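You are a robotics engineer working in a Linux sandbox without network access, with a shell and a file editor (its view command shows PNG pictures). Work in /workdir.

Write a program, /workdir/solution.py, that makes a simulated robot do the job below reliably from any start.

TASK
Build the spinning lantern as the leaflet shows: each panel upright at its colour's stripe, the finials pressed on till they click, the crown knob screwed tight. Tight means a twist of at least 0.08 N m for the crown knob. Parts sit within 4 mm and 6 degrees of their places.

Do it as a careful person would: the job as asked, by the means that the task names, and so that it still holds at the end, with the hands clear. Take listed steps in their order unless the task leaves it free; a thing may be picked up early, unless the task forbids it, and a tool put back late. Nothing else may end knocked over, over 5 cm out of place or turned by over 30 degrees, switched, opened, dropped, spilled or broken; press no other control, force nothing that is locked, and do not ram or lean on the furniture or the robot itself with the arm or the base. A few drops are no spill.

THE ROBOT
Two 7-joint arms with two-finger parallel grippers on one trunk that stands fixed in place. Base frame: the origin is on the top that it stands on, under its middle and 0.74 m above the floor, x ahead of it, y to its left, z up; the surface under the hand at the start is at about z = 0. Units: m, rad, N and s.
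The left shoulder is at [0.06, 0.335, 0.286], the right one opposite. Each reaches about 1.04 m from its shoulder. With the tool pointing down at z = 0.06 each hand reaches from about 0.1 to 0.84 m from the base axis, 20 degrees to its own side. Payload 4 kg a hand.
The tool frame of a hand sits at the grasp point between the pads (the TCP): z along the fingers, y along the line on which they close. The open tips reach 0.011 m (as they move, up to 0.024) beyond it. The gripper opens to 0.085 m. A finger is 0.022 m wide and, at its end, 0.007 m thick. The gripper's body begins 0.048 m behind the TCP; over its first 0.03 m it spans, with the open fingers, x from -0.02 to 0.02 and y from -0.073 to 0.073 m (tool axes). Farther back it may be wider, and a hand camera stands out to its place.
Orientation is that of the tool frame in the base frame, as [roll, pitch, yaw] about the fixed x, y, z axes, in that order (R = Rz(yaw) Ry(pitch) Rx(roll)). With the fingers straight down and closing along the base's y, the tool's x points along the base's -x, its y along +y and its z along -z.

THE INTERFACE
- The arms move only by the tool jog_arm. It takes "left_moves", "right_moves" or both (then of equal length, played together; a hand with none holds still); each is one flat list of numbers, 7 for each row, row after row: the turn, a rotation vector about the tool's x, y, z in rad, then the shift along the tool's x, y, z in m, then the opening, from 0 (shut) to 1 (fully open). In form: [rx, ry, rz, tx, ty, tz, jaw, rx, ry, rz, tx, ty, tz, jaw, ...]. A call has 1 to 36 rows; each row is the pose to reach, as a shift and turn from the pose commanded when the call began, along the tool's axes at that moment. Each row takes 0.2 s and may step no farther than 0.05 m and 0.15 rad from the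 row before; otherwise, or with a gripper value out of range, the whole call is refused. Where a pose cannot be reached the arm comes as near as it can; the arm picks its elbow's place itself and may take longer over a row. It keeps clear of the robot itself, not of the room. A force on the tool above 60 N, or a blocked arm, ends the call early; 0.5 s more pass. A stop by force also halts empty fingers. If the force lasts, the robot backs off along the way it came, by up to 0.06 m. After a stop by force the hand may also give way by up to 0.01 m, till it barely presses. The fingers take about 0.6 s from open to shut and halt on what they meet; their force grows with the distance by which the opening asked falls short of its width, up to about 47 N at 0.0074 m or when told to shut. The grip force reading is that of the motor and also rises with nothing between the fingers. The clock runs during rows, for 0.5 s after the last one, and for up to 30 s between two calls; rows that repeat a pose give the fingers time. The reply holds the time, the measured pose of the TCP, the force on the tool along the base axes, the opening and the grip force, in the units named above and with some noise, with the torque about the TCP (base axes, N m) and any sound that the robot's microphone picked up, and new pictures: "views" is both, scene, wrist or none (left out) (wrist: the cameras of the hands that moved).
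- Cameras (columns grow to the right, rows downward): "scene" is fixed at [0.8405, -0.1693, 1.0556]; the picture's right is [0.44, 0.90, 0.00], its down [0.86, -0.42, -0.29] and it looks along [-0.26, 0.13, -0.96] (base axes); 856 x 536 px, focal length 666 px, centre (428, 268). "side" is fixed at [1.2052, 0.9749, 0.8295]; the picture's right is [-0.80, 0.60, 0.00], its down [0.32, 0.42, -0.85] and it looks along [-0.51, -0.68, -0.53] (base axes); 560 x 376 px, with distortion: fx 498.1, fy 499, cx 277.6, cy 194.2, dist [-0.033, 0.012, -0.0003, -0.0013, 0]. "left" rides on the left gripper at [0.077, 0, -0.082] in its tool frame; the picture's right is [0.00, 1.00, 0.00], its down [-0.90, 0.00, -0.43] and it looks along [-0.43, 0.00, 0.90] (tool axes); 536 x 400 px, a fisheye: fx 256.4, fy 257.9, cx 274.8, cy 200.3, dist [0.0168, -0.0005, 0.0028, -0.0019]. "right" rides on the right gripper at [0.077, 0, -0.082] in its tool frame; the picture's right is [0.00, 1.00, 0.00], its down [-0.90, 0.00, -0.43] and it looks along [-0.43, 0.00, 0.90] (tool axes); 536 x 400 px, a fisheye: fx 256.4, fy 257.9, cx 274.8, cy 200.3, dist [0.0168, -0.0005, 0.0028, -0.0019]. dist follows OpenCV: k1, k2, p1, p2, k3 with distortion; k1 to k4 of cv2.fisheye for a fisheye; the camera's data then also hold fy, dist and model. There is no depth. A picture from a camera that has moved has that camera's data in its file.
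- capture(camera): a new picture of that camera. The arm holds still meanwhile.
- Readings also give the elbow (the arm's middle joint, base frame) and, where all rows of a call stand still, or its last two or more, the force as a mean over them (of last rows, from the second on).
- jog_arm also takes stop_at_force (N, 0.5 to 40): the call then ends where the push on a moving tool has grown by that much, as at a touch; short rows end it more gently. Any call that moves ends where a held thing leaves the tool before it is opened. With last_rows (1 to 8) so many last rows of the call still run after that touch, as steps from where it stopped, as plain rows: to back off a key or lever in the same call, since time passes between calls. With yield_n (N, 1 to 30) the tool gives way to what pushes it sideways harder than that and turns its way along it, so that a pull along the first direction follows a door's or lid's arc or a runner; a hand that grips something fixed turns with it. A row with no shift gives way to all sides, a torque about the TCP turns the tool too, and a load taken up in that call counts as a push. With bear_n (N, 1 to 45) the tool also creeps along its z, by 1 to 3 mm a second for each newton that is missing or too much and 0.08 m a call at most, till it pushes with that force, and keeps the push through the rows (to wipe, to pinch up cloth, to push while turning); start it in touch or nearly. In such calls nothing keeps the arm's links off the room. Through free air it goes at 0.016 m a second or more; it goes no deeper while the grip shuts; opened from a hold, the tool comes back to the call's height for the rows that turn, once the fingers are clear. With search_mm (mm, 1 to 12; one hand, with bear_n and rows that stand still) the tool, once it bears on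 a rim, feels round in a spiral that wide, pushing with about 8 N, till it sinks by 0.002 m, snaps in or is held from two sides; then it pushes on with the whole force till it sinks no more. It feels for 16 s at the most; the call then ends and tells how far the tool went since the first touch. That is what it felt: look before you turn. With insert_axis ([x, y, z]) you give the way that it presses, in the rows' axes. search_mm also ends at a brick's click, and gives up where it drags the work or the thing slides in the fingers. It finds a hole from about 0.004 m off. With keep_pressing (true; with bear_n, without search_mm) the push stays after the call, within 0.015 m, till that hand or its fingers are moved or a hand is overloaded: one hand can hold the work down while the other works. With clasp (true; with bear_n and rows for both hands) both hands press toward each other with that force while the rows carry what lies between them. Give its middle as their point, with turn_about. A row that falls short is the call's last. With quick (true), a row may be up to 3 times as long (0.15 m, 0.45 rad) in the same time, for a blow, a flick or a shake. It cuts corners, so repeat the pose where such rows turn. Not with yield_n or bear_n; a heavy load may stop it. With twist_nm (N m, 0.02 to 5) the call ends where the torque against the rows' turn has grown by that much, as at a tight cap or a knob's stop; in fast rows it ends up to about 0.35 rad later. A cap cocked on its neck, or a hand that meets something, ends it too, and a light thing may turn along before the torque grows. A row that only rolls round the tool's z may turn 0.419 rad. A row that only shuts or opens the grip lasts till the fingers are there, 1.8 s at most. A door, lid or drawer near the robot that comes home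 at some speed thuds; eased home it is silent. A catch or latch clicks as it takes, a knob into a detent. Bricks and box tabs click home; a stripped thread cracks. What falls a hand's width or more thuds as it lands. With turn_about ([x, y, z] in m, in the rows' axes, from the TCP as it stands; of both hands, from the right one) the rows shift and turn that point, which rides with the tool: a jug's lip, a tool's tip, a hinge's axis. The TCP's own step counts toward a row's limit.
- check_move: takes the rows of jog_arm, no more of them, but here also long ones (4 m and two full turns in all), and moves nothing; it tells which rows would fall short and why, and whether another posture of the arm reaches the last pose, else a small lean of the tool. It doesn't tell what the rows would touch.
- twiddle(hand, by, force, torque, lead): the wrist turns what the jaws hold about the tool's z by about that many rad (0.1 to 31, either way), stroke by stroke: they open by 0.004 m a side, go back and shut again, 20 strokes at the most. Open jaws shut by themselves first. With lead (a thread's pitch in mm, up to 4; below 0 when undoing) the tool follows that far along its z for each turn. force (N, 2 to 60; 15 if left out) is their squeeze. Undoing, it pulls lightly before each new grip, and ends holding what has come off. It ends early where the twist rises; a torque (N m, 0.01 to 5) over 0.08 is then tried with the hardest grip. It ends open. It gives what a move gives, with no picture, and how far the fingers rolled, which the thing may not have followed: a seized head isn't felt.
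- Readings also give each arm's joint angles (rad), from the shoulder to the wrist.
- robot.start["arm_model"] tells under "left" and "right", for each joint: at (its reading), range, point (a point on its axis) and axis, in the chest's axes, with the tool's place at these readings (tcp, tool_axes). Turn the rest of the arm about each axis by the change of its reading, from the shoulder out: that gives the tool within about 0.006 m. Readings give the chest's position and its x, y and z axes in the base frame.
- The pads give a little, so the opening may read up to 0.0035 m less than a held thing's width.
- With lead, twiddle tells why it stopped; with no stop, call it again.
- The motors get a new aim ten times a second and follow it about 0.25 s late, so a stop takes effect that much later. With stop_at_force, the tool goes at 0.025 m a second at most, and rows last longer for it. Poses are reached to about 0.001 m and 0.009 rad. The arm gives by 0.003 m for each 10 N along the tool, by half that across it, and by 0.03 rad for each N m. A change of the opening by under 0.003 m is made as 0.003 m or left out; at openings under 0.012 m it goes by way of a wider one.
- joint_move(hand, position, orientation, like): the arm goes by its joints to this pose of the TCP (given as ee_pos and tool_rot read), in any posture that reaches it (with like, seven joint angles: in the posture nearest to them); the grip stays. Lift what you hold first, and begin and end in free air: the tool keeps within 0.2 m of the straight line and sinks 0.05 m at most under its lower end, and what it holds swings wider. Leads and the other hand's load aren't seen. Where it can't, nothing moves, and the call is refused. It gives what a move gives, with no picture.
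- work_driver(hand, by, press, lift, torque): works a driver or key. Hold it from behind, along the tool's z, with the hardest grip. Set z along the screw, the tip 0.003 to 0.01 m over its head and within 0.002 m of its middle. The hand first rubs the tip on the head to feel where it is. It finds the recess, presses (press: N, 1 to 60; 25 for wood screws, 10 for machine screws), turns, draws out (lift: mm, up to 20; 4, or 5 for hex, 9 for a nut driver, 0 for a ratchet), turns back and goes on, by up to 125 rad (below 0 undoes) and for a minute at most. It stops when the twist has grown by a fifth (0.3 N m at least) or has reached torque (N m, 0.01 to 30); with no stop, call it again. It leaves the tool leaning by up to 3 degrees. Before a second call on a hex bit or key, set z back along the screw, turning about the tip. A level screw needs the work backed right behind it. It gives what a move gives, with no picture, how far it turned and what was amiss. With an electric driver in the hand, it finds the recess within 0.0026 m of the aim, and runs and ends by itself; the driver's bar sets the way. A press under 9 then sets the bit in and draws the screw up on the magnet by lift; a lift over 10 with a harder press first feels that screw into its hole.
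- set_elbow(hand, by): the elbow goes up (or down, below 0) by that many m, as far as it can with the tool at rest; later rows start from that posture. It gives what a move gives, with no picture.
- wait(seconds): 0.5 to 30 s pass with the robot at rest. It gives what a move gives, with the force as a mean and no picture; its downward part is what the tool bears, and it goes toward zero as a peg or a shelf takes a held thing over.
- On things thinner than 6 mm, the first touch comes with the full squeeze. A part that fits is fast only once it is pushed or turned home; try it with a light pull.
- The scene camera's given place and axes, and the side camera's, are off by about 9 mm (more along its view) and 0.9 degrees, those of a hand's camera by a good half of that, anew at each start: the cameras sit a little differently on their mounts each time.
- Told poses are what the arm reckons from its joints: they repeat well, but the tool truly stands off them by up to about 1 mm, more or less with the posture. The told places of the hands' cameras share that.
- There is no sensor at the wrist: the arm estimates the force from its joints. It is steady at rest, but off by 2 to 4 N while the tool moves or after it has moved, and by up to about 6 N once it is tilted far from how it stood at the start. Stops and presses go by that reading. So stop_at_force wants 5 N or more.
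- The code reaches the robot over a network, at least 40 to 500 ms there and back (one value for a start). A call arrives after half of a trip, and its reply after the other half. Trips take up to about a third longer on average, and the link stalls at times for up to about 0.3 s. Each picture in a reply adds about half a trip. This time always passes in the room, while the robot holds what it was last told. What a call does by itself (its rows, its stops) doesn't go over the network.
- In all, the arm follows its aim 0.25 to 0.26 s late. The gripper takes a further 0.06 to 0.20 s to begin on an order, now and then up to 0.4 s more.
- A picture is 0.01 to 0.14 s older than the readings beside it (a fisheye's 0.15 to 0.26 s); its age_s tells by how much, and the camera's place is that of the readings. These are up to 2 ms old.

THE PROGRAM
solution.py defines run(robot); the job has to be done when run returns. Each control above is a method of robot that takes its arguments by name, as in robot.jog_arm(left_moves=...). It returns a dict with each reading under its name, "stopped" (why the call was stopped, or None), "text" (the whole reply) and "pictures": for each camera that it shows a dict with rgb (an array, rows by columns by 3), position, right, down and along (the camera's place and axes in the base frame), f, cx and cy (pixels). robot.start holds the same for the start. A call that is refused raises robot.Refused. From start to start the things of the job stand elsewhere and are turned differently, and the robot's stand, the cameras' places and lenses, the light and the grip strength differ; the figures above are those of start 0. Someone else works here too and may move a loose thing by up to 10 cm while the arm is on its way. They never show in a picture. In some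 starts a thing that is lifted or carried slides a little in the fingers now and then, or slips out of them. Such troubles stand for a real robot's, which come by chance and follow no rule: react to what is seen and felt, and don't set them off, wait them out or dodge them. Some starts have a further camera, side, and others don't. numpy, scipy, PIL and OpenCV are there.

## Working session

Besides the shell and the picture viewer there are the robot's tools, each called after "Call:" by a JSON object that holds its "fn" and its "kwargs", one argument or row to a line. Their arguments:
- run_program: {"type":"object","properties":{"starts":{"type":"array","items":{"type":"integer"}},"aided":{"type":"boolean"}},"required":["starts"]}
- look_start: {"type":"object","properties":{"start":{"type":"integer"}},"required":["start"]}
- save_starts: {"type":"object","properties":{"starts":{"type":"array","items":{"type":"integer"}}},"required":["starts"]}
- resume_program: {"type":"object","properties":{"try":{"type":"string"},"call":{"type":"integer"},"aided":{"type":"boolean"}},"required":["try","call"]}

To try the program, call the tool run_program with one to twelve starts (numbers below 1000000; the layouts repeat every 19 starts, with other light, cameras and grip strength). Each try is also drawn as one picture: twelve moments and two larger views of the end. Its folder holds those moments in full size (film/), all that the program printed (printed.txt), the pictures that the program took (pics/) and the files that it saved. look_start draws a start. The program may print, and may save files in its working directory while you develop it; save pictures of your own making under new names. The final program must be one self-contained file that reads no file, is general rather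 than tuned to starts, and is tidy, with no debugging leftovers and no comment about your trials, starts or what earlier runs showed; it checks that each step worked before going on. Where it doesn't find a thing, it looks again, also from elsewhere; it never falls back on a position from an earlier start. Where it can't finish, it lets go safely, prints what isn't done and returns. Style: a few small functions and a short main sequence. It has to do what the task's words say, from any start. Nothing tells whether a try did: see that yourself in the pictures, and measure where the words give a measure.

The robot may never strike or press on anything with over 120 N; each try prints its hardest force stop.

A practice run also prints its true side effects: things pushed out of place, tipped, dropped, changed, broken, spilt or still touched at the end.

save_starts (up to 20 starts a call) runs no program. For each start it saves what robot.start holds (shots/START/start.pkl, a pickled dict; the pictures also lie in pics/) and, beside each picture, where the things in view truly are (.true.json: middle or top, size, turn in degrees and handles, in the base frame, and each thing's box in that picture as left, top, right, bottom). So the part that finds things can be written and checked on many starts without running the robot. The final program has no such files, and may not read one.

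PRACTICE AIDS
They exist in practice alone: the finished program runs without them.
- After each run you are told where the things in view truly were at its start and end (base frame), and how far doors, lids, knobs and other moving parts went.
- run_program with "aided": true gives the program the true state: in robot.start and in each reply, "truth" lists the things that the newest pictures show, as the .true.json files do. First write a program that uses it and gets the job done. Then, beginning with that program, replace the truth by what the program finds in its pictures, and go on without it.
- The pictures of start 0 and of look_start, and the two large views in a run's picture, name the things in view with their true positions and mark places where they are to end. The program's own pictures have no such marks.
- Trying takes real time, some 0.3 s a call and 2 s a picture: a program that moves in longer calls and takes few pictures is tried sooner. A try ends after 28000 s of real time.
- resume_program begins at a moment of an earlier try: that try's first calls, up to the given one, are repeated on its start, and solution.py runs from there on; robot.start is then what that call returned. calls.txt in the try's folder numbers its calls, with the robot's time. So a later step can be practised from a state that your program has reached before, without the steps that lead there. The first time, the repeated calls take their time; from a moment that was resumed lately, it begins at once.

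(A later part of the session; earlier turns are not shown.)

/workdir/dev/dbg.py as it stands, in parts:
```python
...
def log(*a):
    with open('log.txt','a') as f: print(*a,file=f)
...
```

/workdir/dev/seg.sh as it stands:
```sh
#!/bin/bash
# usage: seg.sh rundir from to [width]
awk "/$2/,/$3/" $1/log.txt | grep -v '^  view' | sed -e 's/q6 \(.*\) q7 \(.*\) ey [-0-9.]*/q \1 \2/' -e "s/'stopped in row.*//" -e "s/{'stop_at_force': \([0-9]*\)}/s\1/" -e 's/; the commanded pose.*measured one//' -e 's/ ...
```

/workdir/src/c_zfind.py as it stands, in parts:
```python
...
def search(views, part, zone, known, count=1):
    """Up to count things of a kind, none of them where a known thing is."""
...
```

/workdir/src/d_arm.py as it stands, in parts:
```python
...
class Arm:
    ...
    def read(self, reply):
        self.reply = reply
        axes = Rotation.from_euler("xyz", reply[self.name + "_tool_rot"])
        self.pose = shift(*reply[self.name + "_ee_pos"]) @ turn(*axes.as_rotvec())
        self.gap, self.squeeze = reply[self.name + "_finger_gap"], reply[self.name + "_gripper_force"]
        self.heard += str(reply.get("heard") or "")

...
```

```bash
cd /workdir; cat > /tmp/s1.py <<'E'
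import glob,re,collections,numpy as np
H=collections.defaultdict(list);S=collections.defaultdict(list)
for d in sorted(glob.glob('runs/00[78]_*')):
    part=None;first=False
    for l in open(d+'/log.txt'):
        m=re.match(r'STEP \d+ (.*) call',l)
        if m: part=m[1].split()[-1];first=True
        m=re.match(r'\s+height (\S+)',l)
        if m and first: H[part].append(float(m[1]));first=False
        m=re.match(r'\s+fit (\w+) (.*) v\d+ sup (\S+)/(\d+)',l)
        if m: S[m[1],m[2].split()[-1]].append((float(m[3]),int(m[4])))
for k,v in H.items(): print(k,sorted(v))
for k,v in sorted(S.items()):
    a=np.array(v); print(k,len(a),'sup',np.percentile(a[:,0],[0,5,20,50]).round(2),'n',np.percentile(a[:,1],[0,5,50]).round())
E
python3 /tmp/s1.py
```

```text
light [-1.7, -1.6, -1.4, -1.0, -0.8, -0.7, -0.5, 0.1, 0.3, 0.7, 0.7, 0.9, 4.8, 6.1]
spindle [-1.0, -0.6, -0.4, -0.3, -0.3, -0.2, 26.0]
drum [-4.2, -2.6, -1.6, -1.3, -0.5, -0.5, 35.7]
wheel [0.4, 0.6, 0.8, 1.2, 1.7, 2.1, 16.5]
post [-1.5, -1.0, -0.7, -0.7, -0.6, -0.6, -0.5, -0.5, -0.4, -0.3, -0.3, -0.3, -0.3, -0.2, -0.2, -0.2, -0.2, -0.2, -0.2, -0.2, -0.1, -0.1, 0.1, 2.6, 12.9, 16.4, 17.1, 29.2]
panel [-0.3, -0.3, -0.2, -0.1, -0.1, 0.0, 0.1, 0.1, 0.1, 0.1, 0.2, 0.3, 0.3, 0.5, 0.7, 2.5, 6.9, 11.1, 20.7, 78.9, 88.4, 103.6]
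frame [-0.5, -0.0, 0.0, 4.7, 4.8]
finial [-7.3, -7.2, -7.0, -6.8, -1.7, 0.1, 0.4, 0.7, 0.8, 0.8, 0.9, 0.9, 1.0, 1.0, 1.1, 1.2, 1.4, 1.4, 9.7]
knob [-7.1, 5.4, 5.6, 6.0]
('both', 'drum') 10 sup [0.82 0.83 0.84 0.86] n [628. 633. 718.]
('both', 'finial') 44 sup [0.4  0.43 0.64 0.92] n [33. 35. 91.]
('both', 'frame') 8 sup [0.76 0.77 0.81 0.84] n [1565. 1568. 1627.]
('both', 'knob') 7 sup [0.7  0.72 0.77 0.8 ] n [ 55.  56. 157.]
('both', 'light') 20 sup [0.8  0.87 0.88 0.92] n [155. 159. 192.]
('both', 'panel') 36 sup [0.58 0.64 0.77 0.86] n [256. 339. 462.]
('both', 'post') 52 sup [0.44 0.5  0.57 0.82] n [174. 217. 314.]
('both', 'spindle') 10 sup [0.66 0.67 0.69 0.72] n [241. 245. 273.]
('both', 'wheel') 10 sup [0.59 0.62 0.71 0.75] n [327. 330. 368.]
('host', 'drum') 7 sup [0.17 0.35 0.78 0.83] n [155. 155. 169.]
('host', 'frame') 4 sup [0.09 0.15 0.35 0.54] n [584. 586. 598.]
('host', 'post') 128 sup [0.   0.01 0.44 0.74] n [ 0.  5. 42.]
('host', 'spindle') 13 sup [0.34 0.35 0.54 0.69] n [ 8.  8. 40.]
('load', 'drum') 10 sup [0.81 0.81 0.83 0.84] n [270. 274. 300.]
('load', 'finial') 28 sup [0.47 0.55 0.74 0.85] n [24. 25. 27.]
('load', 'frame') 8 sup [0.69 0.7  0.72 0.74] n [559. 574. 614.]
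('load', 'knob') 4 sup [0.5  0.52 0.56 0.68] n [59. 59. 60.]
('load', 'light') 20 sup [0.48 0.49 0.65 0.82] n [62. 62. 74.]
('load', 'panel') 34 sup [0.26 0.32 0.59 0.76] n [14. 45. 76.]
('load', 'post') 40 sup [0.34 0.65 0.75 0.82] n [ 60.  77. 100.]
('load', 'spindle') 10 sup [0.31 0.44 0.62 0.69] n [51. 55. 62.]
('load', 'wheel') 10 sup [0.74 0.75 0.77 0.82] n [126. 127. 132.]
('placed', 'drum') 10 sup [0.15 0.46 0.85 0.87] n [241. 242. 250.]
('placed', 'finial') 28 sup [0.02 0.13 0.6  0.87] n [14. 19. 23.]
('placed', 'frame') 8 sup [0.52 0.53 0.54 0.56] n [516. 528. 574.]
('placed', 'knob') 4 sup [0.19 0.22 0.31 0.48] n [37. 37. 40.]
('placed', 'light') 20 sup [0.29 0.5  0.61 0.77] n [65. 66. 72.]
('placed', 'panel') 34 sup [0.   0.05 0.25 0.66] n [  0.  39. 108.]
('placed', 'post') 40 sup [0.06 0.29 0.73 0.86] n [68. 68. 84.]
('placed', 'spindle') 10 sup [0.26 0.37 0.55 0.6 ] n [67. 69. 74.]
('placed', 'wheel') 10 sup [0.19 0.42 0.7  0.74] n [112. 113. 120.]
('plinth', 'plinth') 164 sup [0.   0.02 0.86 0.97] n [  0.   7. 144.]
('sight', 'drum') 11 sup [0.2  0.52 0.86 0.89] n [248. 250. 255.]
('sight', 'finial') 53 sup [0.01 0.43 0.6  0.89] n [33. 34. 39.]
('sight', 'frame') 8 sup [0.78 0.78 0.8  0.83] n [579. 581. 604.]
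('sight', 'knob') 8 sup [0.19 0.39 0.75 0.78] n [56. 56. 62.]
('sight', 'light') 20 sup [0.82 0.84 0.92 0.96] n [66. 66. 70.]
('sight', 'panel') 40 sup [0.42 0.46 0.79 0.91] n [ 81.  95. 132.]
('sight', 'post') 58 sup [0.02 0.32 0.55 0.75] n [56. 65. 86.]
('sight', 'spindle') 10 sup [0.72 0.72 0.72 0.74] n [67. 67. 69.]
('sight', 'wheel') 11 sup [0.12 0.4  0.7  0.75] n [114. 114. 122.]
```

```bash
cd /workdir; cat > /tmp/s2.py <<'E'
import glob,re,collections
R=collections.defaultdict(list)
for d in sorted(glob.glob('runs/00[78]_*')):
    part=None
    L=open(d+'/log.txt').read().split('\n')
    for i,l in enumerate(L):
        m=re.match(r'STEP \d+ (.*) call',l)
        if m: part=m[1].split()[-1]
        m=re.match(r'\s+height (\S+)',l)
        if m:
            h=re.search(r"'heard': '([^']*)'",L[i-1]); R[part].append(m[1]+(':'+h[1] if h else ''))
        if part=='finial' and 'heard' in l: R['fin-heard'].append(re.search(r"play\d+ (\S+ \d+)?",l)[0][-12:]+re.search(r"'heard': '([^']*)'",l)[1])
for k,v in R.items(): print(k,' '.join(v))
E
python3 /tmp/s2.py; grep -h ^PICK runs/00[78]_*/log.txt | awk '{for(i=2;i<=NF;i++) if($i=="left"||$i=="right"){print $(i-1),$i}}' | sort | uniq -c
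```

```text
None -4.7 -4.3 -0.2 -0.2 1.6 -1.6 -1.0 -0.8 -1.5 0.2 -0.3 97.7 84.8 57.9 11.2 -11.8 -1.3 -0.5 0.9 -0.9 -5.2 -5.0 0.4 -0.2 2.6 2.0 -0.8 -0.8 -0.3 -0.5 0.4 0.1 2.1 0.2 -1.5 -1.1 -0.3 -0.2 -5.2 -4.5 0.0 0.0 2.0 -1.9 -1.3 -1.4 -1.3 -0.2 -0.6 0.2 0.6 -2.0 -1.5 -1.9 -0.9
light 4.8 -1.6 0.7 -1.0 0.7 -1.4 -0.8 -1.6 -1.7 -0.5 0.3 0.9 0.1 6.1 -0.6 -0.7
spindle -0.2 26.0 18.2 17.5 -0.4 -1.0 -0.3 -0.3 -0.6
drum -0.5 35.7 15.1 -11.3 -4.2 -1.3 -2.6 -1.6 -0.5
wheel 1.2 16.5 10.3 -0.8 0.4 0.6 1.7 0.8 2.1
post -0.7 -0.2 -0.5 -0.2 12.9 11.1 9.3 17.1 16.9 16.4 -1.5 29.2 20.6 -59.9 -0.4 -0.1 -0.3 -0.2 -1.0 -0.3 0.1 16.4 16.0 15.2 -0.2 -0.3 -0.2 -0.2 -0.5 -0.1 2.6 -0.3 -0.7 -0.6 -0.6 -0.2
panel 20.7 20.3 16.1 11.1 -2.7 0.2 0.5 0.1 0.1 0.0 -0.1 78.9 47.4 30.1 6.9 -0.7 -0.3 -0.2 0.3 0.7 -0.1 88.4 82.8 74.3 103.6 90.9 90.6 2.5 -0.3 0.3 0.1 0.1
frame 4.8 4.7 3.8 -0.0 -0.5 4.7 3.5 2.9 0.0
finial 0.1 0.8 1.4 1.2 0.9 1.4 9.7 7.6 0.3 -1.7 0.7 1.0 0.4 1.1 -7.2 -7.0 -6.8 -7.3 0.8 1.0 0.9
fin-heard t_force': 16snap t_force': 16snap t_force': 24snap t_force': 24snap t_force': 16snap t_force': 16snap t_force': 16snap play2 thud t_force': 32snap t_force': 16snap t_force': 24snap t_force': 16snap play1 thud play1 thud play1 thud t_force': 16snap t_force': 16snap t_force': 24snap
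knob 5.6 6.0 5.4 -7.1
     11 drum right
     53 finial left
      8 frame left
      8 knob left
     20 light right
     40 panel right
     55 post left
      3 post right
     10 spindle left
     11 wheel right
```

```bash
cd /workdir; dev/seg.sh runs/008_start31 '^STEP 1[67] ' '^END' 200 | grep -E '^(STEP|PICK|found|fit sight|stood|.*s8 |.*play1 )' | tail -42
```

```text
PICK finial left cost 0.15 grip [0.0 -0.0 27.5 | -180.0 0.0 0.0] at [611.9 307.3 8.0 | 0.0 0.0 0.0] goal [499.3 22.0 142.5 | -0.0 0.0 -31.0]
fit sight finial v69 sup 0.98/33 d [0.4 -1.8 0.0 | -0.0 -0.1 -0.4] at [612.3 305.5 8.0 | -0.0 -0.1 -0.4]
l #298 play7 s8 t 524.5 p [0.6124 0.3055 0.0352] err [0.1 0.0 0.3 | 0.1 0.1 0.0] gap 0.0324 0.0 F [ 2.  -0.3 -0.1] q 0.8 -0.1  
l #299 play1  t 525.9 p [0.6125 0.3055 0.0351] err [0.2 0.0 0.4 | 0.1 0.1 0.0] gap 0.0161 40.9 F [ 2.  -0.5  0. ] q 0.8 -0.1  
l #304 play13 s8 t 535.9 p [0.4999 0.0229 0.1706] err [-0.3 -0.1 -0.0 | 0.1 0.1 -0.0] gap 0.0161 40.7 F [1.5 0.2 2.4] q 1.1 -0.2 TOUCH row 13 {
l #305 play1  t 536.9 p [0.4998 0.0229 0.1705] err [-0.4 -0.0 0.1 | 0.1 0.1 -0.0] gap 0.0269 0.1 F [1.5 0.3 1.4] q 1.1 -0.2  
l #307 play1  t 539.5 p [0.5001 0.0229 0.2146] err [-0.1 -0.1 0.2 | 0.1 0.0 -0.0] gap 0.0 33.3 F [1.3 0.9 1.2] q 1.2 -0.2  
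l #309 play8 s8 t 542.9 p [0.5004 0.0225 0.1892] err [0.4 0.0 0.1 | -0.0 0.3 -0.0] gap 0.0 31.3 F [1.3 0.  1.3] q 1.2 -0.2 TOUCH row 8  {
l #313 play5 s8 t 549.9 p [0.501  0.0219 0.1878] err [1.1 0.3 -5.0 | -0.4 0.3 -0.0] gap 0.0 30.6 F [1.  1.5 8.2] q 1.1 -0.2  
STEP 17 finial call 315 cpu 35 wall 1620
PICK finial left cost 2.96 grip [19.8 0.0 18.5 | -0.0 -112.0 -0.0] at [637.0 249.2 16.0 | -91.0 -52.1 -91.1] goal [611.9 306.9 10.5 | 14.1 -14.1 89.2]
fit sight finial v72 sup 0.24/38 d [0.0 -0.8 -1.8 | -1.7 -0.0 0.0] at [635.4 248.0 16.0 | -92.2 -50.9 -92.2]
found finial [640.7 246.7 15.9 | -46.0 81.2 46.0] 0.82
PICK finial left cost 10.68 grip [19.1 0.0 21.1 | -0.0 -128.0 -0.0] at [640.7 246.7 16.0 | -91.4 -51.7 -91.4] goal [612.1 307.7 10.5 | -18.8 -10.9 -118.8]
fit sight finial v76 sup 0.49/39 d [-0.0 -0.3 1.7 | 1.4 0.0 -0.0] at [641.3 248.3 16.0 | -90.4 -52.7 -90.4]
found finial [640.7 246.8 14.9 | -46.4 81.0 46.4] 0.81
PICK finial left cost 10.66 grip [19.1 0.0 21.1 | -0.0 -128.0 -0.0] at [640.7 246.8 16.0 | -91.0 -52.1 -91.0] goal [612.1 307.7 10.5 | -18.8 -10.9 -118.8]
fit sight finial v80 sup 0.50/39 d [-0.0 -1.0 2.4 | -2.9 0.0 -0.0] at [641.0 249.4 16.0 | -93.0 -50.2 -93.0]
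l #335 play6 s8 t 581.3 p [0.6522 0.2655 0.0386] err [-1.6 0.5 -3.3 | -0.3 0.1 0.3] gap 0.0329 0.0 F [1.1 1.6 7.4] q 1.6 -0.8  
l #336 play1  t 582.1 p [0.6522 0.2655 0.0385] err [-1.5 0.5 -3.2 | -0.3 0.1 0.3] gap 0.0329 0.0 F [1.  1.7 7.3] q 1.6 -0.8  
PICK finial left cost 10.67 grip [19.1 0.0 21.1 | -0.0 -128.0 -0.0] at [640.6 246.9 16.0 | -91.2 -52.0 -91.2] goal [612.1 307.7 10.5 | -18.8 -10.9 -118.8]
fit sight finial v81 sup 0.50/39 d [0.0 0.3 0.5 | 1.2 -0.0 -0.0] at [641.2 247.2 16.0 | -90.4 -52.8 -90.3]
found finial [640.6 246.8 15.0 | -46.1 81.2 46.1] 0.81
PICK finial left cost 10.67 grip [19.1 0.0 21.1 | -0.0 -128.0 -0.0] at [640.6 246.8 16.0 | -91.3 -51.9 -91.3] goal [612.1 307.7 10.5 | -18.8 -10.9 -118.8]
fit sight finial v85 sup 0.48/39 d [-0.0 0.2 1.1 | 1.3 0.0 -0.0] at [641.4 247.7 16.0 | -90.4 -52.7 -90.4]
found finial [640.6 246.9 15.6 | -46.0 81.2 46.0] 0.77
PICK finial left cost 10.67 grip [19.1 0.0 21.1 | -0.0 -128.0 -0.0] at [640.6 246.9 16.0 | -91.4 -51.8 -91.4] goal [612.1 307.7 10.5 | -18.8 -10.9 -118.8]
fit sight finial v89 sup 0.52/39 d [-0.0 -0.0 1.4 | 1.4 0.0 0.0] at [641.3 248.1 16.0 | -90.4 -52.7 -90.4]
l #357 play6 s8 t 610.6 p [0.6526 0.2655 0.0384] err [-1.3 0.8 -3.2 | -0.2 0.0 0.2] gap 0.0329 0.0 F [-0.4  2.7  6.2] q 1.6 -0.8  
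l #358 play1  t 611.5 p [0.6526 0.2656 0.0383] err [-1.2 0.7 -3.2 | -0.4 -0.1 0.2] gap 0.0329 0.0 F [-0.3  2.7  6.3] q 1.6 -0.8  
PICK finial left cost 10.67 grip [19.1 0.0 21.1 | -0.0 -128.0 -0.0] at [640.6 247.0 16.0 | -91.3 -51.8 -91.4] goal [612.1 307.7 10.5 | -18.8 -10.9 -118.8]
fit sight finial v90 sup 0.41/39 d [-0.0 0.1 1.3 | 1.6 0.0 0.0] at [641.3 248.1 16.0 | -90.2 -52.8 -90.2]
found finial [640.8 246.4 15.6 | -46.1 81.2 46.1] 0.77
PICK finial left cost 10.67 grip [19.1 0.0 21.1 | -0.0 -128.0 -0.0] at [640.8 246.4 16.0 | -91.3 -51.8 -91.3] goal [612.1 307.7 10.5 | -18.8 -10.9 -118.8]
fit sight finial v94 sup 0.49/39 d [-0.0 -0.6 0.9 | -0.3 0.0 -0.0] at [640.7 247.5 16.0 | -91.5 -51.7 -91.5]
found finial [640.7 246.8 15.6 | -46.4 81.1 46.4] 0.79
PICK finial left cost 10.66 grip [19.1 0.0 21.1 | -0.0 -128.0 -0.0] at [640.7 246.8 16.0 | -91.1 -52.1 -91.0] goal [612.1 307.7 10.5 | -18.8 -10.9 -118.8]
fit sight finial v98 sup 0.46/39 d [-0.0 -0.6 1.9 | -1.0 0.0 -0.0] at [641.2 248.7 16.0 | -91.8 -51.4 -91.7]
found finial [641.3 246.3 17.3 | -47.4 80.7 47.4] 0.78
PICK finial left cost 10.64 grip [19.1 0.0 21.1 | -0.0 -128.0 -0.0] at [641.3 246.3 16.0 | -90.1 -53.0 -90.1] goal [612.1 307.7 10.5 | -18.8 -10.9 -118.8]
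fit sight finial v102 sup 0.44/39 d [-0.0 -1.2 0.4 | -0.6 0.0 0.0] at [640.4 247.2 16.0 | -90.5 -52.6 -90.5]
found finial [640.7 247.0 14.4 | -45.6 81.4 45.6] 0.78
```

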